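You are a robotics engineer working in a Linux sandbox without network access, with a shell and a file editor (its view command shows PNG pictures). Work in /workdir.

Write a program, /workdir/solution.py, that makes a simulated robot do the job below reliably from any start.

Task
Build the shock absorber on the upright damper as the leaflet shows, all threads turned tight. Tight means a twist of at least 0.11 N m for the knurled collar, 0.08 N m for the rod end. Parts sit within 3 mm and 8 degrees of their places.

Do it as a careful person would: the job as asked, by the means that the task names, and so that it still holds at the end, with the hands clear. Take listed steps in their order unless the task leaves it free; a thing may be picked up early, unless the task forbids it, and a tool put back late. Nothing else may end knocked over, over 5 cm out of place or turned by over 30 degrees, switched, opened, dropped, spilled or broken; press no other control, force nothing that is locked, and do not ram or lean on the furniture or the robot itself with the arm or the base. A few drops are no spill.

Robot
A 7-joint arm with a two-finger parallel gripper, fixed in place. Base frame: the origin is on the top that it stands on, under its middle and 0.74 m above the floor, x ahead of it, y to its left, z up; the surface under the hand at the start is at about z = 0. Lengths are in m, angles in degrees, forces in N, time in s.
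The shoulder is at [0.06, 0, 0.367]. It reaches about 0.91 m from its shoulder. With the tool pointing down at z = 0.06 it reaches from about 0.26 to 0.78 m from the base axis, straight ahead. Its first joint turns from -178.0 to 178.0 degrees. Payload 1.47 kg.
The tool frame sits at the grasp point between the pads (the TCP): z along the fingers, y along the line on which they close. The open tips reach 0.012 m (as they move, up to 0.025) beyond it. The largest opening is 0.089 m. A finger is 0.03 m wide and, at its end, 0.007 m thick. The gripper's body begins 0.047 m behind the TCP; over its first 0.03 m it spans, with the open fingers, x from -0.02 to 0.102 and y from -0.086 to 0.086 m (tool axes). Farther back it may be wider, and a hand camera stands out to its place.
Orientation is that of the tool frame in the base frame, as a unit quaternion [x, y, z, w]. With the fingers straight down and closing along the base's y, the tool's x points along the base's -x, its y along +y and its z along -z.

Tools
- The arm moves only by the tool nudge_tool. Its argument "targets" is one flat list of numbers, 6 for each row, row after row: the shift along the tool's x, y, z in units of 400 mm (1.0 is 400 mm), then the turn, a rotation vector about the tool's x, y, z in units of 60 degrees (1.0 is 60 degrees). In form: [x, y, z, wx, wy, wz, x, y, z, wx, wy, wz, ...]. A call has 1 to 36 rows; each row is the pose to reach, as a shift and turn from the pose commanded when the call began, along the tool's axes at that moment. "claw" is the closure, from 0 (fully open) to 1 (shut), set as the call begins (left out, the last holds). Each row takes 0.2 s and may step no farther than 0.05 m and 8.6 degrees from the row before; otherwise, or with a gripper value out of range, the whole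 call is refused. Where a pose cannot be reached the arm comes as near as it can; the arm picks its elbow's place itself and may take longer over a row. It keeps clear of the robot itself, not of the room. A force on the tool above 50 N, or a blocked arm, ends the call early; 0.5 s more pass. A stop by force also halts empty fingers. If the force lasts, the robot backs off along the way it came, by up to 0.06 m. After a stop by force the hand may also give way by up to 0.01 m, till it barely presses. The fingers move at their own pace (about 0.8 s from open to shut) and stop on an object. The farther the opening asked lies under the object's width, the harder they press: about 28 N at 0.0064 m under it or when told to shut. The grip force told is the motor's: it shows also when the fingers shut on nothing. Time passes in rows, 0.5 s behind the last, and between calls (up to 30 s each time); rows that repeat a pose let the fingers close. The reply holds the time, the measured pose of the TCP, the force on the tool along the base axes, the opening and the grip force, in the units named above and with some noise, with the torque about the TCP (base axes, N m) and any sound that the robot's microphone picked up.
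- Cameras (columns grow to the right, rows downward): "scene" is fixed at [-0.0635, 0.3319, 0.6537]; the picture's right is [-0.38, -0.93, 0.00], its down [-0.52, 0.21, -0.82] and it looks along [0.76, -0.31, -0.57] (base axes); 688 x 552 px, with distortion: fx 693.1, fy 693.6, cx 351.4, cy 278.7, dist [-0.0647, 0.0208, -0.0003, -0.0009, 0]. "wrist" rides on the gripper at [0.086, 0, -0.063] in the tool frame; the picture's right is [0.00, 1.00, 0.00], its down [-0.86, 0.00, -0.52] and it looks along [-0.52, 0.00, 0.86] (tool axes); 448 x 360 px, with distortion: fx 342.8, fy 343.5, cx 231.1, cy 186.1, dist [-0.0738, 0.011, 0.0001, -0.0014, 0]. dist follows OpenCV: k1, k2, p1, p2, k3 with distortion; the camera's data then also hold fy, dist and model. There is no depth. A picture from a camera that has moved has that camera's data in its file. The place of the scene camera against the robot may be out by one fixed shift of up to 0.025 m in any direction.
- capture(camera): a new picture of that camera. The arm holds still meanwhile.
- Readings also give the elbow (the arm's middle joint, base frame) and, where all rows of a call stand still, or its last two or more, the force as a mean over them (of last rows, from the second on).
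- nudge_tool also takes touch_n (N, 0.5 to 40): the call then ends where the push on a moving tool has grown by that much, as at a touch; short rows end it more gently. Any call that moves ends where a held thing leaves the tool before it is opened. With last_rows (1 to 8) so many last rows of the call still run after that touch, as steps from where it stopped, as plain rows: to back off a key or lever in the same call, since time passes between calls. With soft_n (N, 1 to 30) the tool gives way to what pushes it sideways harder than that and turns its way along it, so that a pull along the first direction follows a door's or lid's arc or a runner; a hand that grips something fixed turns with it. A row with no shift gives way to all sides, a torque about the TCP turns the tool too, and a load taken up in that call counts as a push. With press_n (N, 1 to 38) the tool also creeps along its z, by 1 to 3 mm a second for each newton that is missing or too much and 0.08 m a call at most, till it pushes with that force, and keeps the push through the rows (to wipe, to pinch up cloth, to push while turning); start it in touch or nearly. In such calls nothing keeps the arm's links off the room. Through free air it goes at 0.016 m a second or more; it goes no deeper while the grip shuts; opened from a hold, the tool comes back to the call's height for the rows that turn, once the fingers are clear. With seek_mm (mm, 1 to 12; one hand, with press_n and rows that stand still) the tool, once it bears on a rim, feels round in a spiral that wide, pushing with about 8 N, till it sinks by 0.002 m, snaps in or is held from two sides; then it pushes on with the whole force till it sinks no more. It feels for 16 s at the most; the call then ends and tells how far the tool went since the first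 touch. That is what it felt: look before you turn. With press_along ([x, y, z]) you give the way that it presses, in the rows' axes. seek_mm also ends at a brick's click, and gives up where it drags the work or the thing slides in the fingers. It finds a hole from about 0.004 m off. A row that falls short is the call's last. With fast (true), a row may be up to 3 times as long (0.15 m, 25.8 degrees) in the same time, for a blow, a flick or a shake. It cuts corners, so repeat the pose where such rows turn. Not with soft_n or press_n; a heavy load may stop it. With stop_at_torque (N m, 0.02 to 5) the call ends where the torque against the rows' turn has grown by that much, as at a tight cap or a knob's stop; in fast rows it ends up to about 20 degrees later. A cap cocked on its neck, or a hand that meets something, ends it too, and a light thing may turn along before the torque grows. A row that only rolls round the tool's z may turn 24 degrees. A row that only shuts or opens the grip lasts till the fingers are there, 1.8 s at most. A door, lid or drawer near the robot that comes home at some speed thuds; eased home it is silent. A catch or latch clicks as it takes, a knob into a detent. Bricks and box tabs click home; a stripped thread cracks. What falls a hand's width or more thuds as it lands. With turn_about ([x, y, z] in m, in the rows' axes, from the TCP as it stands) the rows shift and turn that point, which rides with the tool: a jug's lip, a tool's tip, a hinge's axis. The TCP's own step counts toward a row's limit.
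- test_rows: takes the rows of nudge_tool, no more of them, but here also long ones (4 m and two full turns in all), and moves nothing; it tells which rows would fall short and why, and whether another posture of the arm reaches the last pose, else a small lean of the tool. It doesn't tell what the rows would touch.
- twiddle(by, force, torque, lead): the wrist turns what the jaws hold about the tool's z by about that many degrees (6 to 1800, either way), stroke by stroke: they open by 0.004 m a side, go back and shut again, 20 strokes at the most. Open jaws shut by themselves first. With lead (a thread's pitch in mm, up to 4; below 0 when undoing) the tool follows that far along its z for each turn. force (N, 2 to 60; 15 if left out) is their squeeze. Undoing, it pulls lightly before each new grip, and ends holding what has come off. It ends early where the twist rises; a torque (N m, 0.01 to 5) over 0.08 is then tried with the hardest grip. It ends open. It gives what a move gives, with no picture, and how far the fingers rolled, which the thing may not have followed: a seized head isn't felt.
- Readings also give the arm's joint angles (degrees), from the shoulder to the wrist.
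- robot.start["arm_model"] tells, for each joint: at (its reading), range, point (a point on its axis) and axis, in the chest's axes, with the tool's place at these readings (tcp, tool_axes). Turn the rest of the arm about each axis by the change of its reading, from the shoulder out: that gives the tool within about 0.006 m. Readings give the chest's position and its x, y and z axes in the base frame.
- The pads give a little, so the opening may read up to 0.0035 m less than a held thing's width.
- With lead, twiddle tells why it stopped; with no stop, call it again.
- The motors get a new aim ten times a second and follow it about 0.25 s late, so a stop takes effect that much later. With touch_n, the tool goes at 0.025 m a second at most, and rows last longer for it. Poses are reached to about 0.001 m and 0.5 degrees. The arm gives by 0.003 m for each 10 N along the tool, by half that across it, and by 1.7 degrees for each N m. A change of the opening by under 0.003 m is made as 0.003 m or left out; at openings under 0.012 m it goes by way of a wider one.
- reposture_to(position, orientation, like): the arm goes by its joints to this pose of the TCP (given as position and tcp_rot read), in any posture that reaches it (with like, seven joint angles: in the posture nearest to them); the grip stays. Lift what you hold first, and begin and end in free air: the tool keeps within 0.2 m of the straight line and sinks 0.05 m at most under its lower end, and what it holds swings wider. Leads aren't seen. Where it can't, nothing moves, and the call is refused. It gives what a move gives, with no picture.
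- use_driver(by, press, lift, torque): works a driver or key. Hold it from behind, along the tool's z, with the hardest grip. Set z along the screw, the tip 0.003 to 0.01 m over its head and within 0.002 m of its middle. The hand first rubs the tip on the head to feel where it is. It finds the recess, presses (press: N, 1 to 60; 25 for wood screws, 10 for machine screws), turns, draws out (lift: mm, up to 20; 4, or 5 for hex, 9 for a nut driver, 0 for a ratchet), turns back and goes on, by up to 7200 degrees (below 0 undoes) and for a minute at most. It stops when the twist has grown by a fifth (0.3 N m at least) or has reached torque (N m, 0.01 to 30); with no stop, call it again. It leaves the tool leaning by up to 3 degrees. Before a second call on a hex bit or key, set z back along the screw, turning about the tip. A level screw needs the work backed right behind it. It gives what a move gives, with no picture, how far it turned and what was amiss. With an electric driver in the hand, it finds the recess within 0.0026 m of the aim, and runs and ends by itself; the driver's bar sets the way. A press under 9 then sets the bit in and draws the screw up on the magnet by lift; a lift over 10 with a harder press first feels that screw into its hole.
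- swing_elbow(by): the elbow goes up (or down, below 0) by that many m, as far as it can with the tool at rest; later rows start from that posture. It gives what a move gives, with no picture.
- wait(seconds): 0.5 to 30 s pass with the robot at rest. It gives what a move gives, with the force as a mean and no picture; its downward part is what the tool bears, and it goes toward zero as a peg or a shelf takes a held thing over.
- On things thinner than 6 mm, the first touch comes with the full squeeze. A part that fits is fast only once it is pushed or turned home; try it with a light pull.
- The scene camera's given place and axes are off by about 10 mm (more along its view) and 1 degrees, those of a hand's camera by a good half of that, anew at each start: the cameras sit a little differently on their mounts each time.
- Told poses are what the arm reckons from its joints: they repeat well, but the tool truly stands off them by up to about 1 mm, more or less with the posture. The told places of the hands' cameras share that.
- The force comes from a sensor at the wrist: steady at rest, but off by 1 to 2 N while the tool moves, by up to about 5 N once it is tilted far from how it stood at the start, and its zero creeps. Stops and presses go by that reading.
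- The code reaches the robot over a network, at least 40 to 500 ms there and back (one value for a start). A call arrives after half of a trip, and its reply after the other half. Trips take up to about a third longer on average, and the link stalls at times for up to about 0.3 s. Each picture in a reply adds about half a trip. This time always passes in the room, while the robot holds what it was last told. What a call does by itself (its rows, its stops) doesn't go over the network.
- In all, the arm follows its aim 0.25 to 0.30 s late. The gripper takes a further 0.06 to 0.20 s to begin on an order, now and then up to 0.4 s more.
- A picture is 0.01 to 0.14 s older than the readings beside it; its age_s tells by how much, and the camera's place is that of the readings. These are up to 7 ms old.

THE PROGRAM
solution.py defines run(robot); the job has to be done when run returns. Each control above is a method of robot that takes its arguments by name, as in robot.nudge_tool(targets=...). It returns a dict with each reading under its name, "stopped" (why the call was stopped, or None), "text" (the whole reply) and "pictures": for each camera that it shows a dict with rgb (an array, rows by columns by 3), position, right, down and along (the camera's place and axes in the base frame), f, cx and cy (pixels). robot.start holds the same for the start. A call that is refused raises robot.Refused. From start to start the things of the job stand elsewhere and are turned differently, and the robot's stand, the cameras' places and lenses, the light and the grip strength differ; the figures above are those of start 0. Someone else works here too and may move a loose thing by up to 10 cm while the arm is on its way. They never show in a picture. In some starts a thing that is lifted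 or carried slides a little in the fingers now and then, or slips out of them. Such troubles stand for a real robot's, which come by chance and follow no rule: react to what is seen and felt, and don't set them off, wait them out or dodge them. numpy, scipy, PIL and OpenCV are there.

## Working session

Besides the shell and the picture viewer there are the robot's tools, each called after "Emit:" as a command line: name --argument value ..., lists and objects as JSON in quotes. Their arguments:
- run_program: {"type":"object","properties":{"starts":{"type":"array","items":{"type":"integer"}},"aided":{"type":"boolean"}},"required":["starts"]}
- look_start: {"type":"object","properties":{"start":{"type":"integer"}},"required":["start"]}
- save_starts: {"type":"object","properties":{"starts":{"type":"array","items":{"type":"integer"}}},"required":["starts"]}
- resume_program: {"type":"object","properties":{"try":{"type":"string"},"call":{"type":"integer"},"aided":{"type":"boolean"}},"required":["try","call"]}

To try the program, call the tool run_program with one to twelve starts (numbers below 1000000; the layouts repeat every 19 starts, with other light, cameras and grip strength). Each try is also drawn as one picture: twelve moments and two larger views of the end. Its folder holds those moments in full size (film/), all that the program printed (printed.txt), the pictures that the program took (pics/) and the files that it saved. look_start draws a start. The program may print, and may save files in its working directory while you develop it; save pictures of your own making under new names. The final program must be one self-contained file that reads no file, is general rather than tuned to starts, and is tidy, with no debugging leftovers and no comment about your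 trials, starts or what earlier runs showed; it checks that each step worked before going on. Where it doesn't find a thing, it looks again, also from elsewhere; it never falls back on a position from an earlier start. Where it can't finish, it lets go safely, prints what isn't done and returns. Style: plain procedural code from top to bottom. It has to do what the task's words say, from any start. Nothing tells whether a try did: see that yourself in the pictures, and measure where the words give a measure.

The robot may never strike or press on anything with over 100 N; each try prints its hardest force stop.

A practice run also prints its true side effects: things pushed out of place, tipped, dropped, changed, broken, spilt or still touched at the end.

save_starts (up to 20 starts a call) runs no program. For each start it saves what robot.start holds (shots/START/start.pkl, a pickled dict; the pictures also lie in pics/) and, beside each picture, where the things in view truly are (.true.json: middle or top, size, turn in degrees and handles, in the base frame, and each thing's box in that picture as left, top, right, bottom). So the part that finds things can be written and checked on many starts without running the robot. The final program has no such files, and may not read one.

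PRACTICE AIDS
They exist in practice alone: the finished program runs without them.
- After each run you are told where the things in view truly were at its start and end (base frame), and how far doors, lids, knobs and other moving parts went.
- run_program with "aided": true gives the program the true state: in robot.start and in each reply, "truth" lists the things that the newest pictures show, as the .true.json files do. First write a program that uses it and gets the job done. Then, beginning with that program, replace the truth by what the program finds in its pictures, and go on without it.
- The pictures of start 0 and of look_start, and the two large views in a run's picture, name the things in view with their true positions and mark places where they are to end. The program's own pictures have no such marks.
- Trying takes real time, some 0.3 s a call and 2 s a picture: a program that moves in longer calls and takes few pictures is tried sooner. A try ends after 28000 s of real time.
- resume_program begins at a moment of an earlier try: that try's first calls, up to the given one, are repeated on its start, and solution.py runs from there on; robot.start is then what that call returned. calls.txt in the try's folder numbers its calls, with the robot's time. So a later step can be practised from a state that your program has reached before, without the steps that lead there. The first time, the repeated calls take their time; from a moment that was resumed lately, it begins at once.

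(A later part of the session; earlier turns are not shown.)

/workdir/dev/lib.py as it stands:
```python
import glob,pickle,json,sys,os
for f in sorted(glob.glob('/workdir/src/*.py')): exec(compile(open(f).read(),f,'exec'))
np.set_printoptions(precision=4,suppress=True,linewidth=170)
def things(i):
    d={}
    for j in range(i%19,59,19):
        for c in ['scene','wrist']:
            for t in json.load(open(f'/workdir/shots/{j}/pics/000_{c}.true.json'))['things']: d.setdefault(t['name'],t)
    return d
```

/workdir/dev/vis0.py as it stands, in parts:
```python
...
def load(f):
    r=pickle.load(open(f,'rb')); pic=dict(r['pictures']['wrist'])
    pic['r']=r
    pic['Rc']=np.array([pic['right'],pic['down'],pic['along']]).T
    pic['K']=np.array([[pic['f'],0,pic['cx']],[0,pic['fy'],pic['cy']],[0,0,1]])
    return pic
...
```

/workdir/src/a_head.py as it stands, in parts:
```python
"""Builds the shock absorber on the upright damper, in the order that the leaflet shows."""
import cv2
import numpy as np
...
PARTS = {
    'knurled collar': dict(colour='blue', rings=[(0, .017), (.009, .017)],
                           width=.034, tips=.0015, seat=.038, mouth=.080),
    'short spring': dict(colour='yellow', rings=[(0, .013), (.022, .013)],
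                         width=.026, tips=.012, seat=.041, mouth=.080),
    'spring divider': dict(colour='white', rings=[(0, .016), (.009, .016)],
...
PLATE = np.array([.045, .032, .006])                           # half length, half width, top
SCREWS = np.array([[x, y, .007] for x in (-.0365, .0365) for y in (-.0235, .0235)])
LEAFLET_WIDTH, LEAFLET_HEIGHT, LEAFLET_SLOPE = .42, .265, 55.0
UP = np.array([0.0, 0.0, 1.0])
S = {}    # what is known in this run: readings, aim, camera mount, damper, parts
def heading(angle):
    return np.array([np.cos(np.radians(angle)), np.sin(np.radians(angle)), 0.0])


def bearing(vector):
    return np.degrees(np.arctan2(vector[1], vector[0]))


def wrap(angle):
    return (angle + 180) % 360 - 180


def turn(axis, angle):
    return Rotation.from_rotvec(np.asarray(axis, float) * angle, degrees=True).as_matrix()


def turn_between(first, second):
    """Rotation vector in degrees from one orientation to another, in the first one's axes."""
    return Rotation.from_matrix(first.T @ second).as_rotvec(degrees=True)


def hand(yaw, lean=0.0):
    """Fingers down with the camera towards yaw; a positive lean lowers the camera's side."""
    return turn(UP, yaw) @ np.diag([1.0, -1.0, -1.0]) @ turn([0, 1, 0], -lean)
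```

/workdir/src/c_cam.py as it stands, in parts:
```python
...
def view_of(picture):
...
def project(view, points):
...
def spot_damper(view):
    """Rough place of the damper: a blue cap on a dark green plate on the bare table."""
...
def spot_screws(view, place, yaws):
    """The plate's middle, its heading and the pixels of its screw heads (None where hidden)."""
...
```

View /workdir/w/a.png

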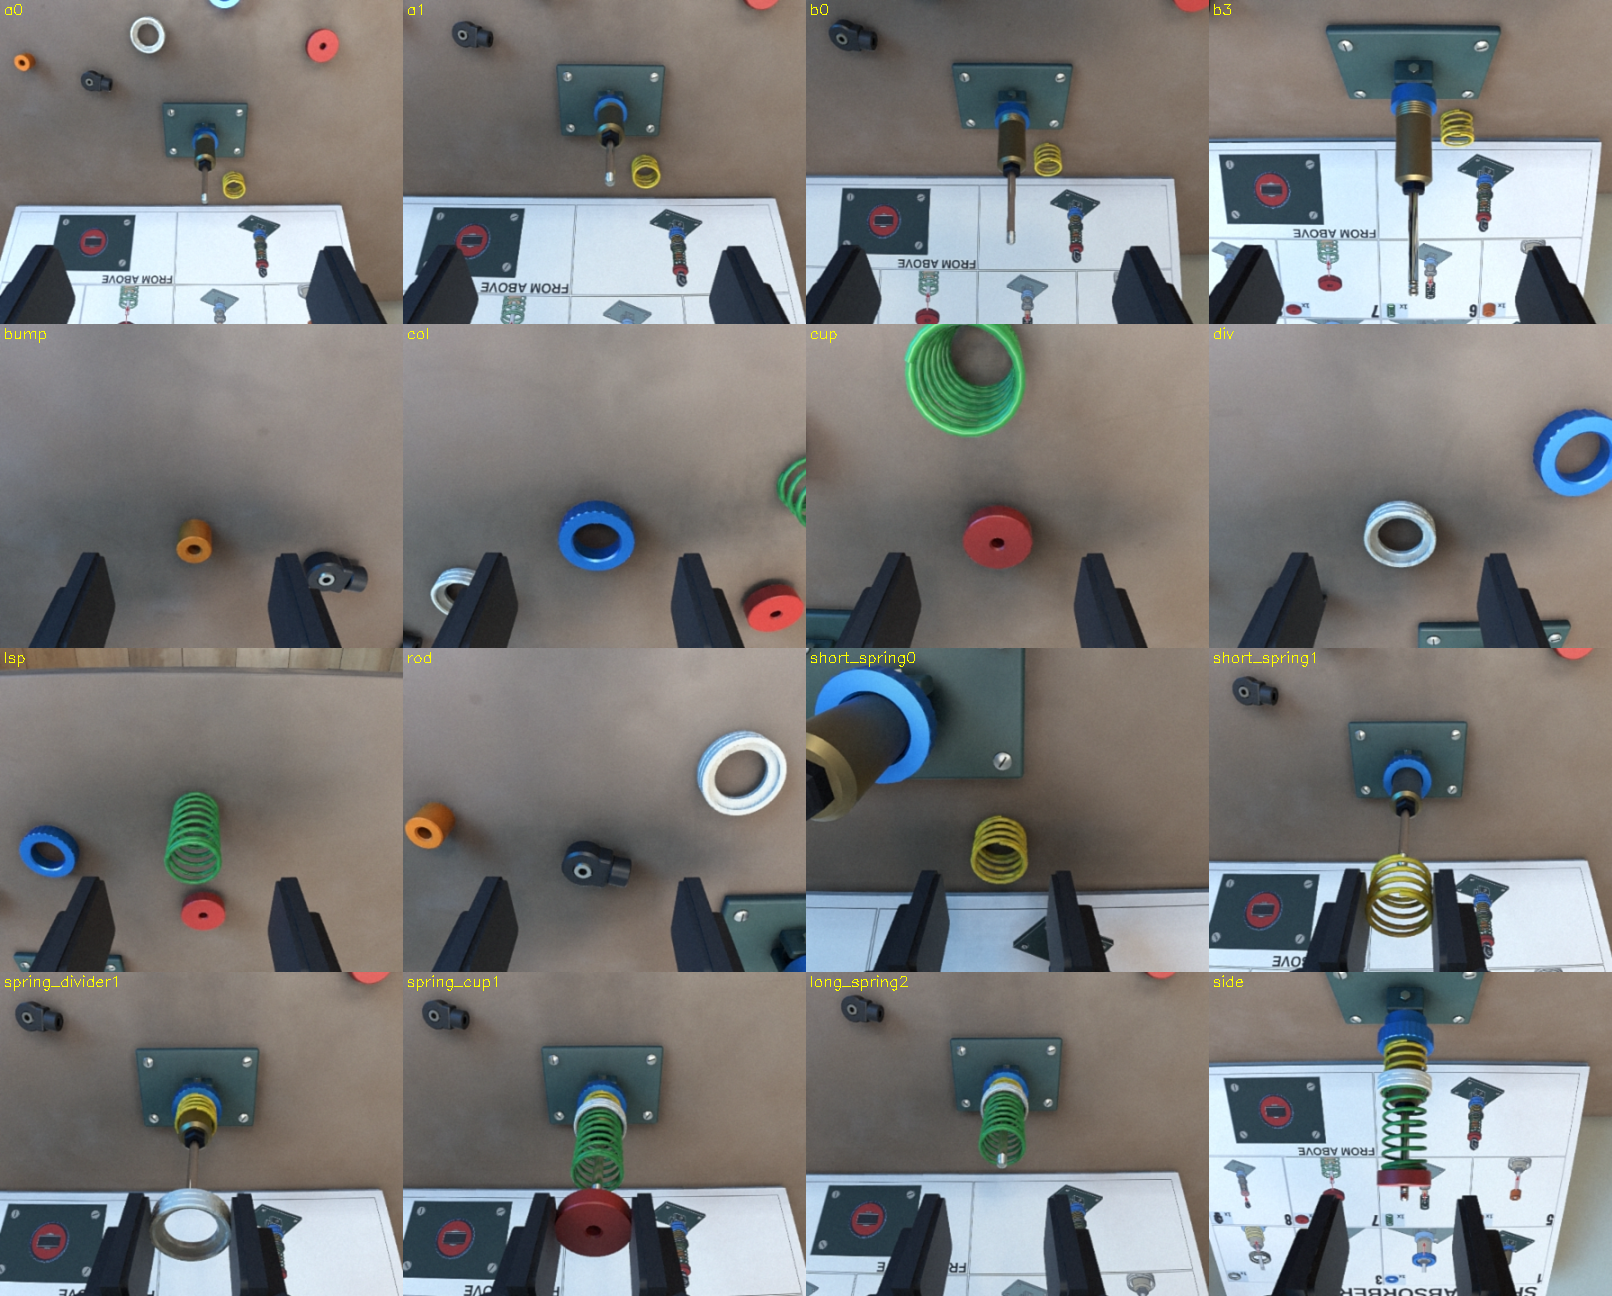

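```bash
cd /workdir && head -18 runs/006_start0/printed.txt | cut -c1-150; python - <<'E'
exec(open('dev/lib.py').read())
for i in (0,1,7,12,25,44):
    s=pickle.load(open(f'shots/{i}/start.pkl','rb'))
    m=s['arm_model']
    print(i,s['chest position'],m['point'][0],m['point'][1],s['position'],s['joint angles'])
print(m['range'], list(s.keys()))
uv=[]
for i in range(19):
    t=things(i)
    if 'leaflet' not in t: continue
    L=t['leaflet']; f=heading(L['yaw']-90); a=heading(L['yaw']+180)
    for n in PARTS:
        d=np.array(t[n]['centre'])-L['centre']; uv.append((d@a,d@f))
    print(i, np.round([(np.array([.06,0,0])-L['centre'])@a,(np.array([.06,0,0])-L['centre'])@f],3),end='; ')
uv=np.array(uv); print(uv.min(0),uv.max(0))
E
cat dev/e5.py dev/e6.py dev/e11.py
```

```text
repost [ 13.  -2.   0. 124.  -0.  58. -77.] -> [0.5, 0.1, 0.3002] [1.4, -1.7, 11.4, 123.3, 0.3, 58.5, -77.6] None 4.9
go [0.47 0.15 0.1 ] err [0.3 0.4 0.6] [-0.08  0.24  0.  ] F [0.3, -0.2, 0.5] T [0.02, 0.03, -0.01] w 0.0888 0.0 None t 6.7
go [0.47 0.15 0.1 ] err [-0.4  0.4  0.2] [-0.08  0.24  0.16] F [-0.1, -0.1, 0.2] T [0.03, -0.02, 0.01] w 0.0888 0.0 None t 7.9
go [0.471 0.15  0.1  ] err [ 0.  -0.3  0.2] [-0.08  0.24  0.16] F [0.0, 0.0, -0.1] T [0.0, 0.0, 0.01] w 0.0888 0.0 None t 8.7
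go [0.472 0.15  0.1  ] err [-0.3 -0.5  0.2] [-0.08  0.24  0.  ] F [0.0, 0.0, 0.0] T [0.01, 0.0, 0.0] w 0.0888 0.2 None t 9.4
go [0.471 0.15  0.1  ] err [-0.5 -0.1 -0.1] [-0.08  0.24  0.16] F [0.0, 0.0, 0.1] T [0.02, -0.01, 0.01] w 0.0888 0.0 None t 10.2
go [0.4707 0.15   0.1   ] err [-0.1 -0.1  0. ] [-0.08  0.24  0.16] F [0.0, 0.0, 0.1] T [0.01, -0.01, 0.0] w 0.0888 0.0 None t 11.0
go [0.4704 0.15   0.1   ] err [ 0.2 -0.2  0. ] [-0.08  0.24  0.16] F [0.0, -0.1, 0.1] T [0.02, 0.0, 0.01] w 0.0888 0.1 None t 11.8
go [0.4704 0.1503 0.1   ] err [ 0.2 -0.5  0. ] [-0.08  0.24  0.16] F [-0.1, -0.1, 0.0] T [0.03, -0.02, 0.0] w 0.0888 0.1 None t 12.6
go [0.4704 0.1506 0.1   ] err [ 0.2 -0.8  0. ] [-0.08  0.24  0.16] F [0.0, -0.1, 0.0] T [0.03, -0.01, 0.01] w 0.0888 0.0 None t 13.4
go [0.4704 0.1503 0.1   ] err [ 0.2 -0.5  0. ] [-0.08  0.24  0.16] F [0.0, -0.2, 0.0] T [0.04, 0.0, 0.01] w 0.0888 0.0 None t 14.2
go [0.4704 0.1493 0.1   ] err [-0.2 -0.4  0. ] [-0.08  0.24  0.16] F [0.0, -0.1, -0.1] T [0.01, -0.01, 0.0] w 0.0888 0.1 None t 15.0
go [0.4704 0.1493 0.095 ] err [ 0.3 -0.2 -0.1] [-0.08  0.24  0.  ] F [0.0, -0.3, 0.0] T [0.06, 0.0, 0.0] w 0.0888 0.0 None t 15.7
go [0.4704 0.1493 0.09  ] err [ 0.5 -0.2  0.2] [-0.08  0.24  0.  ] F [0.0, 0.0, 0.2] T [0.01, 0.0, 0.0] w 0.0888 0.1 None t 16.5
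go [0.4704 0.1493 0.095 ] err [ 0.2 -0.4  0.1] [-0.08  0.24  0.16] F [-0.2, -0.1, 0.1] T [0.02, -0.03, 0.0] w 0.0888 0.1 None t 17.3
go [0.4704 0.1493 0.065 ] err [ 0.3 -0.3  0.1] [-0.08  0.08  0.  ] F [-0.1, 0.2, 0.1] T [-0.03, -0.02, 0.01] w 0.0888 0.1 None t 18.1
go [0.47  0.15  0.034] err [-0.2  0.  -0.2] [0.   0.16 0.  ] F [-0.1, 0.0, 0.2] T [0.01, -0.01, 0.0] w 0.0888 0.1 None t 19.3
go [0.47 0.15 0.  ] err [ 0.6  0.1 12.5] [0. 0. 0.] F [-0.4, -0.4, 1.1] T [0.05, -0.04, -0.01] w 0.0888 0.0 stopped in row 13: the force on the tool c
0 [-0.0, 0.0, 0.3669] [0.06, 0.0, 0.0] [0.06, 0.0, 0.0] [0.3112, -0.2383, 0.3415] [-50.1, -24.9, 5.9, 138.4, 2.7, 66.3, 134.0]
1 [-0.0002, 0.0001, 0.3669] [0.06, 0.0, 0.0] [0.06, 0.0, 0.0] [0.3296, 0.1388, 0.3154] [55.2, -36.2, -24.5, 148.2, -15.6, 66.3, -138.5]
7 [-0.0001, 0.0, 0.367] [0.06, 0.0, 0.0] [0.06, 0.0, 0.0] [0.3945, 0.0371, 0.3781] [68.6, -44.8, -46.1, 132.7, -30.8, 83.0, -143.7]
12 [0.0, -0.0, 0.3671] [0.06, 0.0, 0.0] [0.06, 0.0, 0.0] [0.28, -0.2465, 0.3449] [-54.1, -28.3, 5.1, 140.5, 2.6, 67.7, 129.4]
25 [-0.0, -0.0001, 0.3667] [0.06, 0.0, 0.0] [0.06, 0.0, 0.0] [0.4459, 0.1644, 0.3535] [99.2, -29.9, -64.7, 122.4, -28.1, 73.5, -133.6]
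44 [-0.0002, 0.0001, 0.367] [0.06, 0.0, 0.0] [0.06, 0.0, 0.0] [0.0148, 0.4614, 0.3619] [87.6, -2.3, 7.9, 113.8, 0.3, 68.6, -84.7]
[[-175.0, 175.0], [-116.0, 118.0], [-175.0, 175.0], [-3.0, 181.0], [-175.0, 175.0], [-95.0, 178.0], [-175.0, 175.0]] ['stopped', 'text', 'time', 'position', 'tcp_rot', 'ft_force', 'torque', 'grip_width', 'grasp_force', 'joint angles', 'elbow', 'chest position', 'chest axes', 'pictures', 'arm_model']
0 [-0.471  0.219]; 1 [-0.505  0.177]; 2 [-0.335  0.224]; 3 [-0.403  0.281]; 4 [-0.371  0.264]; 5 [-0.402  0.166]; 6 [-0.468  0.141]; 7 [-0.491  0.09 ]; 8 [-0.333  0.193]; 9 [-0.503  0.182]; 10 [-0.45   0.219]; 11 [-0.34   0.121]; 12 [-0.445  0.234]; 13 [-0.402  0.231]; 14 [-0.376  0.201]; 16 [-0.306  0.179]; 17 [-0.319  0.214]; 18 [-0.353  0.316]; [-0.2589  0.0041] [0.3757 0.3882]
D = np.array([0.5653, -0.0195, 0])
def run(robot):
    begin(robot)
    S['cp'], S['cR'] = S['p'].copy(), S['R'].copy()
    G = np.array([-0.005, 0, 0.016])
    z = 0.0425
    R = lean(30, 22)
    cgo(D + [0, 0, z] - R @ G, R)
    for k in range(12):
        turn(D, 120)
        cgo(D + [0, 0, z] - lean(150, 22) @ G, lean(150, 22), claw=claw(0.02), hold=2)
        for j in range(4):
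            r = turn(D, -30, dz=-0.0015 / 12, stop_at_torque=0.08)
            if r['stopped']:
                break
        z -= 0.0005
        truth('knurled collar')
        if r['stopped']:
            print(r['text'])
            snap('h')
            break
        grip(0.046)
D = np.array([0.5656, -0.0190, 0])
def run(robot):
    begin(robot)
    S['cp'], S['cR'] = S['p'].copy(), S['R'].copy()
    G = np.array([-0.005, 0, 0.016])
    z = 0.040
    n = 0
    for k in range(4):
        for j in range(20 if k == 0 else 24):
            r = turn(D, -5, dz=-0.0015 / 72)
            tz = r['torque'][2] + np.cross(S['p'] - D, r['ft_force'])[2]
            if abs(tz) > 0.1:
                n += 1
                truth('knurled collar')
            if n > 14:
                print(r['text'])
                return
        grip(0.046)
        turn(D, 100 if k == 0 else 120)
        cgo(D + [0, 0, z] - lean(150, 22) @ G, lean(150, 22), claw=claw(0.02), hold=2)
D = np.array([0.5652, -0.0195, 0])
def run(robot):
    begin(robot)
    S['cp'], S['cR'] = S['p'].copy(), S['R'].copy()
    grip(0.035)
    cgo(D + [0, 0, 0.159], down(163))
    grip(0.008)
    for k in range(6):
        r = turn(D, -180, dz=-0.0004, rate=5, stop_at_torque=0.07)
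        truth('rod end')
        if r['stopped']:
            break
        grip(0.035)
        turn(D, 180, rate=20)
        grip(0.008)
    for k in range(12):
        r = turn(D, -2)
        truth('rod end')
        if r['torque'][2] > 0.25:
            break
    print(r['text'])
    grip(0.035)
    truth('rod end')
    cgo(D + [0, 0, 0.22], down(90))
    snap('end')
```

```bash
cd /workdir && cat >> src/a_head.py <<'E'


class Trouble(Exception):
    """A step that cannot be finished."""
E
cat > src/b_arm.py <<'E'


# ---------------------------------------------------------------- the arm and the room around it

def forward(joints):
    """TCP, tool axes, and a point and the direction of each joint's axis."""
    model = S['model']
    axes, shift, points, directions = np.eye(3), np.zeros(3), [], []
    for axis, point, change in zip(model['axis'], model['point'], joints - model['at']):
        points.append(axes @ point + shift)
        directions.append(axes @ axis)
        spin = cv2.Rodrigues(axis * np.radians(change))[0]
        shift, axes = shift + axes @ (point - spin @ point), axes @ spin
    return (axes @ model['tcp'] + shift + S['chest'], axes @ model['tool_axes'].T,
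            np.array(points) + S['chest'], np.array(directions))


def azimuth(place):
    return bearing(place - S['shoulder'])


def radius(place):
    return np.linalg.norm((place - S['shoulder'])[:2])


def yaw_lean(axes):
    yaw = bearing(axes[:, 1]) + 90
    return yaw, np.degrees(np.arctan2(-axes[:, 2] @ heading(yaw), -axes[2, 2]))


def posture(place, axes):
    """Elbow-up joint angles for a pose, or None if it is not within easy reach."""
    towards = azimuth(place - 0.2 * axes[:, 2])
    joints = np.array([towards, 10, 0, 90, 0, 80, wrap(towards - yaw_lean(axes)[0])])
    for _ in range(40):
        tcp, tool, points, directions = forward(joints)
        error = np.r_[place - tcp, 0.3 * tool @ np.radians(turn_between(tool, axes))]
        if np.linalg.norm(error) < 5e-4:
            easy = 25 < joints[3] < 166 and 15 < joints[5] < 150 and abs(joints[6]) < 152
            return joints if easy and np.abs(joints[[0, 4]]).max() < 165 else None
        slopes = np.delete(np.vstack([np.cross(directions, tcp - points).T, 0.3 * directions.T]), 2, 1)
        step = np.linalg.solve(slopes.T @ slopes + 1e-5 * np.eye(6), slopes.T @ error)
        joints += np.insert(np.degrees(step) * min(1, 0.4 / np.abs(step).max()), 2, 0)
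    return None


def finger_length(opening):
    return np.interp(opening, [.035, .045, .060, .089], [.025, .0237, .0212, .0125])


def hand_points(opening):
    """Points that fill the fingers, body and camera, in the tool frame."""
    tip, y = finger_length(opening), opening / 2
    finger = [(-.0155, .0155, y, y + .007, tip - .011, tip, .006),
              (-.0155, .0155, y, y + .014, -.015, tip - .011, .008),
              (-.017, .017, y, y + .032, -.030, -.015, .012),
              (-.017, .017, .010, y + .048, -.085, -.032, .016)]
    boxes = finger + [(a, b, -d, -c, e, f, g) for a, b, c, d, e, f, g in finger] + [
        (-.021, .029, -.05, .05, -.080, -.047, .017), (-.040, .040, -.05, .05, -.260, -.080, .030),
        (.060, .110, -.025, .025, -.100, -.063, .017), (.036, .085, -.015, .015, -.125, -.085, .020),
        (-.055, -.030, -.017, .017, -.118, -.081, .018)]
    grids = [np.meshgrid(*[np.linspace(box[k], box[k + 1], int((box[k + 1] - box[k]) / box[6]) + 2)
                           for k in (0, 2, 4)]) for box in boxes]
    return np.vstack([np.stack(grid, -1).reshape(-1, 3) for grid in grids])


def box_distance(points, middle, half, yaw=0.0):
    outside = np.abs((points - middle) @ turn(UP, yaw)) - half
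    return np.linalg.norm(np.maximum(outside, 0), axis=1) + np.minimum(outside.max(1), 0)


def post_distance(points, place, size, top):
    aside, above = np.linalg.norm(points[:, :2] - place[:2], axis=1) - size, points[:, 2] - top
    return np.hypot(np.maximum(aside, 0), np.maximum(above, 0)) + np.minimum(np.maximum(aside, above), 0)


def clearance(points, ignore=()):
    """Least distance from points to the things around, less the doubt about their places."""
    stand = S['shoulder'][2] - 0.262
    gaps = [box_distance(points, [0, .035, 0], [.14, .175, stand]) - 0.005]
    if 'damper' in S and 'damper' not in ignore:
        gaps += [box_distance(points, S['damper'], PLATE + [0, 0, .002], S['along']),
                 post_distance(points, S['damper'], .018, .125) - 0.002,
                 post_distance(points, S['damper'], .010, .155) - 0.002]
    if 'leaflet' in S:
        foot, yaw = S['leaflet']
        along, front, height = ((points - foot) @ turn(UP, yaw)).T
        slope = np.radians(LEAFLET_SLOPE)
        gaps += [front + 0.19, np.max([np.abs(along) - LEAFLET_WIDTH / 2, height - LEAFLET_HEIGHT,
                                       front * np.sin(slope) + height * np.cos(slope)], 0) - 0.004]
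    for name, (middle, axis) in S['places'].items():
        if name not in ignore:
            body = outline(name, middle, axis)
            size = np.linalg.norm((body - middle)[:, :2], axis=1).max()
            gaps.append(post_distance(points, middle, size, body[:, 2].max()) - 0.001)
    return min(gap.min() for gap in gaps)


def room_at(place, axes, opening, ignore=()):
    return clearance(place + hand_points(opening) @ axes.T, ignore)


def reachable(place, axes):
    """The arm reaches the pose, with its forearm clear of the room."""
    joints = posture(place, axes)
    if joints is None:
        return False
    points = forward(joints)[2]
    forearm = np.linspace(points[3], place - 0.25 * axes[:, 2], 8)
    return clearance(forearm) > 0.065 and forearm[:, 2].min() > 0.08


def note(reply):
    S['at'] = np.array(reply['position'], float)
    S['axes'] = Rotation.from_quat(reply['tcp_rot']).as_matrix()
    S['force'], S['torque'] = np.array(reply['ft_force']), np.array(reply['torque'])
    S['joints'], S['width'] = np.array(reply['joint angles']), reply['grip_width']
    return not reply['stopped']


def follow(poses, batch=20, **options):
    """Runs the TCP through (place, axes) poses; False if the arm stopped on the way."""
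    for first in range(0, len(poses), batch):
        place, axes = S['aim']
        rows = [np.r_[axes.T @ (p - place) / 0.4, turn_between(axes, a) / 60]
                for p, a in poses[first:first + batch]]
        S['aim'] = poses[first + len(rows) - 1]
        if not note(S['robot'].nudge_tool(targets=np.concatenate(rows).tolist(), **options)):
            S['aim'] = S['at'], S['axes']
            return False
    return True


def line(start, goal, step=0.04):
    twist = turn_between(start[1], goal[1])
    count = int(max(np.linalg.norm(goal[0] - start[0]) / step, np.linalg.norm(twist) / 8)) + 1
    return [(start[0] + (goal[0] - start[0]) * share, start[1] @ turn(twist, share))
            for share in np.arange(1, count + 1) / count]


def move(place, axes=None, step=0.04, **options):
    return follow(line(S['aim'], (place, S['aim'][1] if axes is None else axes), step), 36, **options)


def rise(by):
    move(S['aim'][0] + by * UP)


def jaws(opening):
    S['opening'] = float(np.clip(opening, 0, 0.089))
    follow([S['aim']] * 3, claw=1 - S['opening'] / 0.089)


def settle(place, axes, within=0.0012):
    """Corrects the aim till the measured pose is the wanted one."""
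    for _ in range(3):
        if np.linalg.norm(S['at'] - place) < within and np.linalg.norm(turn_between(S['axes'], axes)) < 0.7:
            break
        S['aim'] = S['at'], S['axes']
        move(place, axes)


def arc(start, goal):
    """Poses that swing round the robot's column and never wind the wrist past its limit."""
    ends = []
    for place, axes in (start, goal):
        yaw, lean = yaw_lean(axes)
        ends.append(np.array([radius(place), azimuth(place), place[2], wrap(yaw - azimuth(place)), lean]))
    out, swing, up, roll, nod = ends[1] - ends[0]
    length = np.linalg.norm([out, up, np.radians(swing) * max(ends[0][0], ends[1][0])])
    count = int(max(length / 0.04, np.hypot(swing + roll, nod) / 8)) + 1
    return [(S['shoulder'] * [1, 1, 0] + r * heading(a) + z * UP, hand(a + yaw, lean))
            for r, a, z, yaw, lean in np.linspace(*ends, count + 1)[1:]]


def route(place, axes):
    """The lowest way to a pose that keeps the hand, and what it holds, clear of everything."""
    start, points = S['aim'], hand_points(S['opening'])
    if S['held']:
        points = np.vstack([points, outline(S['held'], *S['hold'])])
    margin = min(0.012, *(clearance(p + points @ a.T) - 0.001 for p, a in (start, (place, axes))))
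    poses = arc(start, (place, axes))
    for height in np.arange(max(start[0][2], place[2]), 0.40, 0.03):
        if all(clearance(p + points @ a.T) > margin and (p + points @ a.T)[:, 2].min() > 0.008
               for p, a in poses):
            break
        high = [(np.r_[p[:2], height], a) for p, a in (start, (place, axes))]
        poses = line(start, high[0]) + arc(*high) + line(high[1], (place, axes))
    return poses


def reposture(place, axes):
    joints = posture(place, axes)
    if joints is not None and np.abs(joints - S['joints']).max() > 25:
        note(S['robot'].reposture_to(position=place.tolist(), like=joints.tolist(),
                                     orientation=Rotation.from_matrix(axes).as_quat().tolist()))
        S['aim'] = place, axes


def travel(place, axes):
    for _ in range(3):
        follow(route(place, axes))
        if np.linalg.norm(S['at'] - place) < 0.008:
            settle(place, axes)
            if place[2] > 0.19 and not S['held']:
                reposture(place, axes)
            return
        S['aim'] = S['at'], S['axes']
    raise Trouble('the arm does not get to where it is needed')
E
cat > src/d_find.py <<'E'


# ---------------------------------------------------------------- finding the damper and the leaflet

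def look():
    view = view_of(S['robot'].capture(camera='wrist')['pictures']['wrist'])
    view.update(fix=S['mount'], at=S['at'], tool=S['axes'], opening=S['width'])
    return view


def viewpoint(target, distance):
    """A pose from which the hand's camera looks down at a point, or None."""
    for yaw, lean in itertools.product((0, 40, -40, 80, -80), (-15, -30, 0, -40)):
        axes = hand(azimuth(target) + yaw, lean)
        place = target - axes @ (S['lens'] + distance * S['gaze'])
        if room_at(place, axes, 0.089) > 0.02 and reachable(place, axes):
            return place, axes
    return None


def damper_guesses():
    """Likely places of the damper, from the first pictures and then from a look around."""
    for picture in S['robot'].start['pictures'].values():
        yield spot_damper(view_of(picture))
    towards = azimuth(S['at'])
    tucked = S['shoulder'] * [1, 1, 0] + 0.25 * heading(towards) + 0.45 * UP
    travel(tucked, S['aim'][1])
    yield spot_damper(view_of(S['robot'].capture(camera='scene')['pictures']['scene']))
    for yaw in (140, 95, 45, -45, -95, -140):
        travel(tucked, hand(towards + yaw))
        yield spot_damper(look())


def find_damper():
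    for guess in damper_guesses():
        if guess is None:
            continue
        roll = wrap(yaw_lean(S['aim'][1])[0] - azimuth(S['at']))
        above = guess + 0.37 * UP
        move(np.r_[S['aim'][0][:2], above[2]])
        travel(above, hand(azimuth(above) + np.clip(roll, -140, 140)))
        pose = viewpoint(guess, 0.43)
        if pose is not None:
            travel(*pose)
        view = look()
        place = spot_damper(view)
        if place is not None:
            place, yaw, pixels = spot_screws(view, place, azimuth(place) + np.arange(-90, 90, 2))
            if sum(pixel is not None for pixel in pixels) >= 2:
                return place, yaw
    raise Trouble('the damper was not found')


def calibrate(place, yaw):
    """Fits the damper's place and the camera's mount to the plate's screws, seen from all round."""
    sightings = []
    for roll, height, aside, lean in ((0, .30, .07, 0), (0, .17, 0, 0), (-60, .17, .03, 0), (-125, .17, 0, 0),
                                      (-90, .28, .04, 0), (0, .22, 0, -20), (60, .17, .03, 0),
                                      (125, .17, 0, 0), (90, .28, .04, 0), (0, .19, .06, 0)):
        towards = azimuth(place) + roll
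        travel(place + aside * heading(towards) + height * UP, hand(towards, lean))
        view = look()
        _, _, pixels = spot_screws(view, place, yaw + np.arange(-4, 5, 2))
        sightings += [(view, k, pixel) for k, pixel in enumerate(pixels) if pixel is not None]

    def misses(guess):
        screws = SCREWS @ turn(UP, guess[8]).T + [guess[6], guess[7], 0]
        return np.concatenate([project(dict(view, fix=guess[:6]), screws[k]) - pixel
                               for view, k, pixel in sightings] + [guess[:6] / 0.05])

    fit = least_squares(misses, np.r_[np.zeros(6), place[:2], yaw], loss='soft_l1', f_scale=0.5, x_scale='jac')
    if len(sightings) < 16 or np.median(np.abs(fit.fun)) > 1.0:
        raise Trouble('the damper could not be measured')
    S['mount'], S['damper'], S['along'] = fit.x[:6], np.r_[fit.x[6:8], 0], fit.x[8]
    debug('calib', len(sightings), np.median(np.abs(fit.fun)), np.abs(fit.fun).max(), fit.x)
E
sed -i 's/^import cv2$/import itertools\n\nimport cv2/' src/a_head.py
cat > src/z_run.py <<'E'


def begin(robot):
    start = robot.start
    camera = view_of(start['pictures']['wrist'])
    S.clear()
    note(start)
    model = {key: np.array(start['arm_model'][key], float) for key in ('at', 'point', 'axis', 'tcp', 'tool_axes')}
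    chest = np.array(start['chest position'], float)
    S.update(robot=robot, model=model, chest=chest, shoulder=chest + model['point'][1],
             aim=(S['at'], S['axes']), opening=S['width'], mount=np.zeros(6), places={}, held=None,
             lens=S['axes'].T @ (camera['origin'] - S['at']), gaze=S['axes'].T @ camera['axes'][:, 2])


def run(robot):
    begin(robot)
    calibrate(*find_damper())
    for u in (0.2, 0, -0.2):
        target = S['damper'] + u * heading(S['along'])
        if radius(target) < 0.22:
            target = S['shoulder'] * [1, 1, 0] + 0.22 * heading(azimuth(target))
        pose = viewpoint(target, 0.44)
        travel(*pose)
        look()
    for t in DEV['truth'].values():
        if t['name'] in PARTS:
            p = np.array([t['centre'][0], t['centre'][1], 0.11 if 'long' in t['name'] else 0.09])
            a = hand(azimuth(p))
            L = DEV['truth'].get('leaflet')
            if L is None: continue
            S['leaflet'] = np.array(L['centre']) * [1, 1, 0] + 0.0965 * heading(L['yaw'] - 90), L['yaw'] + 180
            if room_at(p, a, 0.05) > 0.005 and reachable(p, a):
                travel(p, a)
                jaws(0.05)
                look()
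E
cat > dev/wrap.py <<'E'


import pickle, sys, time, traceback
np.set_printoptions(precision=4, suppress=True, linewidth=220)
DEV = dict(n=0, truth={}, t=0, calls=0)


def debug(*a):
    print('  #', *a)


class Logged:
    def __init__(self, robot):
        self.r, self.start, self.Refused = robot, robot.start, robot.Refused
        self.take(robot.start)

    def take(self, reply):
        t = reply.get('truth')
        t = t['things'] if isinstance(t, dict) else t
        DEV['now'] = {x['name']: x for x in t or []}
        DEV['truth'].update(DEV['now'])

    def who(self):
        names = [f.name + ':' + str(f.lineno) if k == 0 else f.name for k, f in enumerate(traceback.extract_stack()[::-1][2:]) if f.name not in ('<module>', 'run', 'real_run')]
        return '<'.join(n for n in [x.split(':')[0] for x in names[:5]] if n not in ('follow', 'main', '_run', 'call'))

    def capture(self, camera):
        reply = self.r.capture(camera=camera)
        DEV['calls'] += 1
        self.take(reply)
        pic = dict(reply['pictures'][camera])
        name = '%03d' % DEV['n']
        DEV['n'] += 1
        cv2.imwrite(name + '.png', pic.pop('rgb')[:, :, ::-1])
        keep = {k: v for k, v in S.items() if k != 'robot'}
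        pickle.dump(dict(pic=pic, S=keep, truth=DEV['now'], camera=camera, who=self.who(), call=DEV['calls']), open(name + '.pkl', 'wb'))
        extra = ''
        held = S.get('held')
        if held and held in DEV['now']:
            t = DEV['now'][held]
            extra = 'TRUE in hand %s tilt %s yaw %s' % (np.round(S['axes'].T @ (np.array(t['centre']) - S['at']) * 1000, 1), t['tilt'], t['yaw'])
        print('c%d' % DEV['calls'], 'PIC', name, camera, self.who(), extra)
        return reply

    def __getattr__(self, name):
        def call(**kw):
            reply = getattr(self.r, name)(**kw)
            DEV['calls'] += 1
            R = Rotation.from_quat(reply['tcp_rot']).as_matrix()
            opts = {k: (round(v, 3) if isinstance(v, float) else v) for k, v in kw.items() if k not in ('targets', 'position', 'orientation', 'like', 'turn_about')}
            print('c%d t%.0f' % (DEV['calls'], reply['time']), name[:3], len(kw.get('targets', [])) // 6, self.who(), opts or '', 'p', np.round(np.array(reply['position']) * 1000, 1), 'yl %.1f %.1f' % yaw_lean(R),
                  'e', np.round((np.array(reply['position']) - S['aim'][0]) * 1000, 1), 'F', reply['ft_force'], 'T', reply['torque'], 'w', reply['grip_width'], 'j', np.round(reply['joint angles']).astype(int),
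                  ('STOP ' + reply['stopped'][:110]) if reply['stopped'] else '', ('SOUND ' + str(reply['sound'])) if reply.get('sound') else '')
            return reply
        return call


real_run = run


def run(robot):
    real_run(Logged(robot))
E
cat > dev/build.sh <<'E'
cd /workdir
if [ "$1" = final ]; then cat src/*.py | grep -v '^ *debug(' > solution.py; else cat src/*.py dev/wrap.py > solution.py; fi
python -m py_compile solution.py
E
cat >> dev/lib.py <<'E'
def debug(*a): print('  #',*a)
def load(f):
    d=pickle.load(open(f+'.pkl','rb')); pic=d['pic']; pic['rgb']=cv2.imread(f+'.png')[:,:,::-1]
    S.clear(); S.update(d['S'])
    v=view_of(pic)
    if d['camera']=='wrist': v.update(fix=S['mount'],at=S['at'],tool=S['axes'],opening=S['width'])
    v['truth']=d['truth']; v['who']=d['who']; v['raw']=pic['rgb']
    return v
E
sh dev/build.sh; python - <<'E'
exec(open('dev/lib.py').read())
class R: pass
r=R(); r.start=pickle.load(open('shots/0/start.pkl','rb')); begin(r)
import time
for rr in (.17,.19,.21,.3,.6,.68,.7,.72,.74):
    t=time.time()
    print(rr,[ (l,z,posture(np.array([.06+rr,0,z]),hand(0,l)) is not None) for l in (0,10,-10) for z in (.03,.2)],time.time()-t)
print(yaw_lean(hand(40,22)),len(hand_points(.05)), posture(np.array([.5,.1,.3]),hand(90)))
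print(viewpoint(np.array([.77,0,0]),.44),viewpoint(np.array([.28,0,0]),.44))
E
```

```text
0.17 [(0, 0.03, False), (0, 0.2, False), (10, 0.03, False), (10, 0.2, False), (-10, 0.03, False), (-10, 0.2, False)] 0.022136449813842773
0.19 [(0, 0.03, False), (0, 0.2, False), (10, 0.03, False), (10, 0.2, False), (-10, 0.03, False), (-10, 0.2, False)] 0.01859426498413086
0.21 [(0, 0.03, False), (0, 0.2, False), (10, 0.03, False), (10, 0.2, False), (-10, 0.03, False), (-10, 0.2, False)] 0.01753544807434082
0.3 [(0, 0.03, False), (0, 0.2, True), (10, 0.03, True), (10, 0.2, True), (-10, 0.03, False), (-10, 0.2, False)] 0.014544010162353516
0.6 [(0, 0.03, True), (0, 0.2, True), (10, 0.03, True), (10, 0.2, True), (-10, 0.03, True), (-10, 0.2, True)] 0.011302947998046875
0.68 [(0, 0.03, True), (0, 0.2, True), (10, 0.03, False), (10, 0.2, False), (-10, 0.03, True), (-10, 0.2, True)] 0.041457414627075195
0.7 [(0, 0.03, True), (0, 0.2, True), (10, 0.03, False), (10, 0.2, False), (-10, 0.03, True), (-10, 0.2, True)] 0.04124259948730469
0.72 [(0, 0.03, False), (0, 0.2, True), (10, 0.03, False), (10, 0.2, False), (-10, 0.03, True), (-10, 0.2, True)] 0.05598640441894531
0.74 [(0, 0.03, False), (0, 0.2, False), (10, 0.03, False), (10, 0.2, False), (-10, 0.03, True), (-10, 0.2, True)] 0.06902313232421875
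(np.float64(39.99999999999999), np.float64(22.000000000000004)) 952 [ 12.8082  -1.781    0.     123.5947  -0.0051  58.1867 -77.2012]
(array([0.7353, 0.0002, 0.3421]), array([[ 0.866,  0.   ,  0.5  ],
       [ 0.   , -1.   ,  0.   ],
       [ 0.5  ,  0.   , -0.866]])) (array([0.3351, 0.0002, 0.3394]), array([[ 0.9659,  0.    ,  0.2588],
       [ 0.    , -1.    ,  0.    ],
       [ 0.2588,  0.    , -0.9659]]))
```

```bash
cd /workdir && python - <<'E'
import re
s=open('src/b_arm.py').read()
s=s.replace("easy = 25 < joints[3] < 166 and 15 < joints[5] < 150 and abs(joints[6]) < 152","easy = 25 < joints[3] < 172 and joints[5] > (-20 if abs(joints[4]) < 5 else 15) and abs(joints[6]) < 152")
open('src/b_arm.py','w').write(s)
exec(open('dev/lib.py').read())
class R: pass
r=R(); r.start=pickle.load(open('shots/0/start.pkl','rb')); begin(r)
for rr in (.15,.17,.19,.21,.25,.3):
    for l in (0,10,20):
        print(rr,l,[ None if (q:=posture(np.array([.06+rr,0,z]),hand(0,l))) is None else np.round(q[[1,3,5]]).tolist() for z in (.03,.1,.2,.3)])
E
grep -n "" runs/003_start0/printed.txt | cut -c1-220 | head -30; grep -n "" runs/004_start0/printed.txt | cut -c1-260 | head -40
```

```text
0.15 0 [None, None, None, [-76.0, 169.0, 87.0]]
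0.15 10 [None, None, None, [-62.0, 164.0, 88.0]]
0.15 20 [[15.0, 172.0, 14.0], None, [-39.0, 171.0, 68.0], [-49.0, 158.0, 90.0]]
0.17 0 [None, None, None, [-69.0, 168.0, 82.0]]
0.17 10 [None, None, None, [-56.0, 162.0, 84.0]]
0.17 20 [[16.0, 168.0, 16.0], [-8.0, 171.0, 36.0], [-33.0, 167.0, 66.0], [-44.0, 156.0, 88.0]]
0.19 0 [None, None, None, [-63.0, 166.0, 77.0]]
0.19 10 [None, None, [-41.0, 172.0, 59.0], [-50.0, 159.0, 81.0]]
0.19 20 [[17.0, 165.0, 18.0], [-4.0, 168.0, 37.0], [-28.0, 164.0, 64.0], [-38.0, 153.0, 86.0]]
0.21 0 [None, None, None, [-57.0, 164.0, 73.0]]
0.21 10 [[16.0, 169.0, 5.0], None, [-34.0, 168.0, 56.0], [-45.0, 157.0, 78.0]]
0.21 20 [[18.0, 161.0, 21.0], [-1.0, 164.0, 37.0], [-23.0, 160.0, 63.0], [-34.0, 150.0, 84.0]]
0.25 0 [[19.0, 169.0, -8.0], None, [-34.0, 170.0, 44.0], [-45.0, 158.0, 67.0]]
0.25 10 [[18.0, 162.0, 10.0], [-2.0, 165.0, 27.0], [-24.0, 161.0, 53.0], [-35.0, 151.0, 74.0]]
0.25 20 [[21.0, 154.0, 25.0], [5.0, 156.0, 40.0], [-14.0, 153.0, 61.0], [-25.0, 143.0, 81.0]]
0.3 0 [[21.0, 160.0, -1.0], [2.0, 163.0, 15.0], [-21.0, 161.0, 40.0], [-33.0, 151.0, 62.0]]
0.3 10 [[22.0, 153.0, 16.0], [6.0, 155.0, 29.0], [-13.0, 152.0, 51.0], [-23.0, 143.0, 71.0]]
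0.3 20 [[25.0, 144.0, 31.0], [11.0, 146.0, 43.0], [-5.0, 143.0, 61.0], [-14.0, 135.0, 80.0]]
1:go [ 0.4  -0.02  0.36] -> [0.4005, -0.0208, 0.3601] F [0.0, 0.0, 0.4] T [0.0, 0.01, 0.0] w 0.0888 0.2 j [-37.4, -30.5, 28.4, 136.2, 14.7, 71.7, 162.8] None t 2.6
2:dict_keys(['stopped', 'text', 'time', 'position', 'tcp_rot', 'ft_force', 'torque', 'grip_width', 'grasp_force', 'joint angles', 'elbow', "joints allow a turn about the tool's z of", 'chest position', 'chest axes', 'tru
3:position: [0.4005, -0.0208, 0.3601]
4:tcp_rot: [-0.001, 1.0, 0.0, 0.0]
5:ft_force: [0.0, 0.0, 0.4]
6:torque: [0.0, 0.01, 0.0]
7:grip_width: 0.0888
8:grasp_force: 0.2
9:joint angles: [-37.4, -30.5, 28.4, 136.2, 14.7, 71.7, 162.8]
10:elbow: [-0.011, 0.0859, 0.643]
11:joints allow a turn about the tool's z of: [70.0, -360.0]
12:chest position: [-0.0, 0.0, 0.3669]
13:chest axes: [[1.0, 0.0, 0.0], [0.0, 1.0, 0.0], [0.0, 0.0, 1.0]] None
14:go [0.5  0.   0.34] -> [0.4999, -0.0007, 0.3389] F [0.0, 0.2, 0.2] T [-0.04, 0.01, 0.0] w 0.0888 0.1 j [-108.1, -78.0, 63.3, 115.2, 66.9, 108.0, 175.3] None t 4.5
15:go [0.53 0.   0.33] -> [0.5038, 0.0012, 0.3385] F [0.1, 0.1, 0.2] T [-0.01, 0.01, 0.0] w 0.0888 0.0 j [-128.6, -105.4, 43.2, 112.6, 87.5, 138.5, 175.5] None t 6.3
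16:go [ 0.68   -0.2233  0.2796] -> [0.5045, 0.0001, 0.3388] F [0.1, 0.0, 0.3] T [0.0, 0.01, 0.0] w 0.0888 0.0 j [-130.4, -106.7, 41.6, 112.5, 89.0, 140.4, 175.3] None t 7.2
17:go [ 0.58   -0.2233  0.2796] -> [0.5039, -0.0009, 0.3376] F [0.1, 0.0, 0.4] T [-0.01, 0.0, 0.0] w 0.0888 0.1 j [-132.5, -108.5, 39.6, 112.7, 90.8, 142.7, 175.2] None t 8.1
18:go [ 0.48   -0.2233  0.2796] -> [0.5032, -0.0061, 0.3354] F [0.1, 0.0, 0.3] T [0.01, 0.0, 0.0] w 0.0888 0.1 j [-133.8, -109.8, 38.6, 113.0, 91.5, 143.6, 175.0] None t 9.0
19:go [ 0.38   -0.2233  0.2796] -> [0.4368, -0.1217, 0.307] F [0.2, -0.1, 0.1] T [0.03, 0.04, -0.01] w 0.0888 0.0 j [-135.7, -115.8, 44.6, 128.3, 83.9, 133.2, 175.1] None t 10.5
20:go [ 0.38   -0.1833  0.2146] -> [0.4333, -0.1242, 0.3037] F [0.2, 0.0, 0.0] T [0.0, 0.01, 0.01] w 0.0888 0.1 j [-134.9, -115.8, 45.7, 129.2, 83.4, 132.2, 175.3] None t 11.5
21:go [ 0.48   -0.1833  0.2146] -> [0.4336, -0.1257, 0.3025] F [0.2, 0.0, 0.0] T [0.0, 0.03, 0.0] w 0.0888 0.0 j [-134.9, -115.8, 45.9, 129.1, 83.7, 132.1, 175.3] None t 12.4
22:go [ 0.58   -0.1833  0.2146] -> [0.4342, -0.127, 0.3026] F [0.1, -0.1, -0.1] T [0.02, 0.02, 0.01] w 0.0888 0.1 j [-135.1, -115.7, 46.0, 129.0, 83.7, 131.9, 175.2] None t 13.3
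23:go [ 0.68   -0.1833  0.2146] -> [0.4347, -0.1284, 0.3015] F [0.1, -0.4, -0.1] T [0.06, 0.02, 0.0] w 0.0888 0.0 j [-135.2, -115.8, 46.2, 129.0, 84.0, 131.8, 175.2] None t 14.2
24:go [ 0.68   -0.1123  0.1995] -> [0.4368, -0.1291, 0.3016] F [0.1, -0.1, 0.0] T [0.01, 0.0, 0.0] w 0.0888 0.0 j [-135.3, -115.6, 46.3, 128.6, 84.2, 131.6, 175.4] None t 15.1
25:go [ 0.58   -0.1123  0.1995] -> [0.4369, -0.1291, 0.3015] F [0.0, -0.5, 0.1] T [0.07, -0.01, 0.02] w 0.0888 0.0 j [-135.5, -115.3, 46.4, 128.1, 83.9, 131.8, 175.3] None t 15.9
26:go [ 0.48   -0.1123  0.1995] -> [0.4368, -0.129, 0.3004] F [0.0, -0.1, 0.1] T [0.02, 0.0, 0.0] w 0.0888 0.0 j [-135.4, -115.4, 46.5, 128.3, 84.0, 131.7, 175.4] None t 16.8
27:go [ 0.38   -0.1123  0.1995] -> [0.4343, -0.1291, 0.2974] F [-0.1, -0.2, 0.2] T [0.04, 0.0, 0.0] w 0.0888 0.1 j [-135.1, -115.6, 47.0, 129.0, 84.2, 131.8, 175.6] None t 17.7
1:repost [  0.  -7.   0. 119.  -0.  68. -90.] -> [0.5003, -0.0001, 0.3597] [-2.4, -6.6, 2.4, 118.8, 0.1, 68.0, -90.1] None 5.2
2:go [ 0.68   -0.2233  0.2796] -> [0.6808, -0.2229, 0.2794] F [0.0, 0.2, 0.1] T [-0.01, -0.01, 0.0] w 0.0888 0.0 j [-10.0, 37.5, -8.2, 74.2, -8.8, 65.0, -102.9] None t 7.5
3:go [ 0.58   -0.2233  0.2796] -> [0.5789, -0.2229, 0.2791] F [-0.3, -0.2, -0.1] T [0.04, -0.03, 0.02] w 0.0888 0.0 j [-10.3, 17.4, -9.6, 105.0, -12.4, 53.7, -102.4] None t 8.7
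4:go [ 0.48   -0.2233  0.2796] -> [0.4799, -0.2238, 0.2797] F [0.4, -0.3, 0.2] T [0.05, 0.06, -0.01] w 0.0888 0.1 j [-11.6, 0.6, -11.6, 126.4, -17.2, 48.6, -102.3] None t 10.0
5:go [ 0.38   -0.2233  0.2796] -> [0.3794, -0.2226, 0.28] F [0.3, -0.2, 0.3] T [0.04, 0.05, -0.01] w 0.0888 0.1 j [-14.7, -17.1, -14.2, 144.1, -22.5, 47.9, -104.2] None t 11.3
6:go [ 0.38   -0.1833  0.2146] -> [0.3813, -0.1832, 0.2151] F [0.1, -0.5, 0.1] T [0.07, 0.01, 0.01] w 0.0888 0.1 j [-13.5, -11.8, -11.6, 151.3, -25.0, 37.2, -94.9] None t 12.4
7:go [ 0.48   -0.1833  0.2146] -> [0.4797, -0.1827, 0.2146] F [0.4, -0.5, -0.1] T [0.05, 0.05, -0.01] w 0.0888 0.0 j [-10.1, 4.9, -9.2, 133.0, -19.1, 39.4, -94.6] None t 13.7
8:go [ 0.58   -0.1833  0.2146] -> [0.5801, -0.1835, 0.2144] F [0.0, -0.4, -0.1] T [0.05, -0.01, 0.0] w 0.0888 0.0 j [-8.9, 20.7, -6.9, 111.3, -15.7, 45.4, -94.7] None t 15.2
9:go [ 0.68   -0.1833  0.2146] -> [0.6798, -0.1827, 0.2144] F [-0.1, -0.3, 0.2] T [0.05, -0.02, 0.0] w 0.0888 0.1 j [-8.6, 38.7, -5.0, 82.5, -12.7, 56.7, -95.4] None t 16.4
10:go [ 0.68   -0.1123  0.1995] -> [0.6795, -0.1134, 0.2] F [-0.1, -0.1, -0.2] T [0.02, -0.01, 0.0] w 0.0888 0.1 j [-9.9, 37.9, 0.9, 84.9, -5.1, 56.8, -96.7] None t 17.7
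11:go [ 0.58   -0.1123  0.1995] -> [0.5794, -0.1115, 0.1992] F [0.2, -0.2, 0.2] T [0.04, 0.02, 0.0] w 0.0888 0.0 j [-11.7, 20.1, 0.8, 113.4, -5.6, 45.8, -96.9] None t 19.1
12:go [ 0.48   -0.1123  0.1995] -> [0.4807, -0.1125, 0.1997] F [-0.2, -0.1, -0.2] T [0.02, -0.02, 0.0] w 0.0888 0.1 j [-13.6, 4.3, -0.1, 135.3, -5.7, 39.7, -99.3] None t 20.5
13:go [ 0.38   -0.1123  0.1995] -> [0.3799, -0.1126, 0.1989] F [0.0, 0.0, 0.1] T [0.02, 0.01, -0.01] w 0.0888 0.1 j [-15.4, -13.1, -2.5, 154.7, -6.7, 37.4, -102.6] None t 21.8
```

```bash
cd /workdir && sed -i 's/25 < joints\[3\] < 172/25 < joints[3] < 174/' src/b_arm.py && sh dev/build.sh
```

```text
(no output)
```

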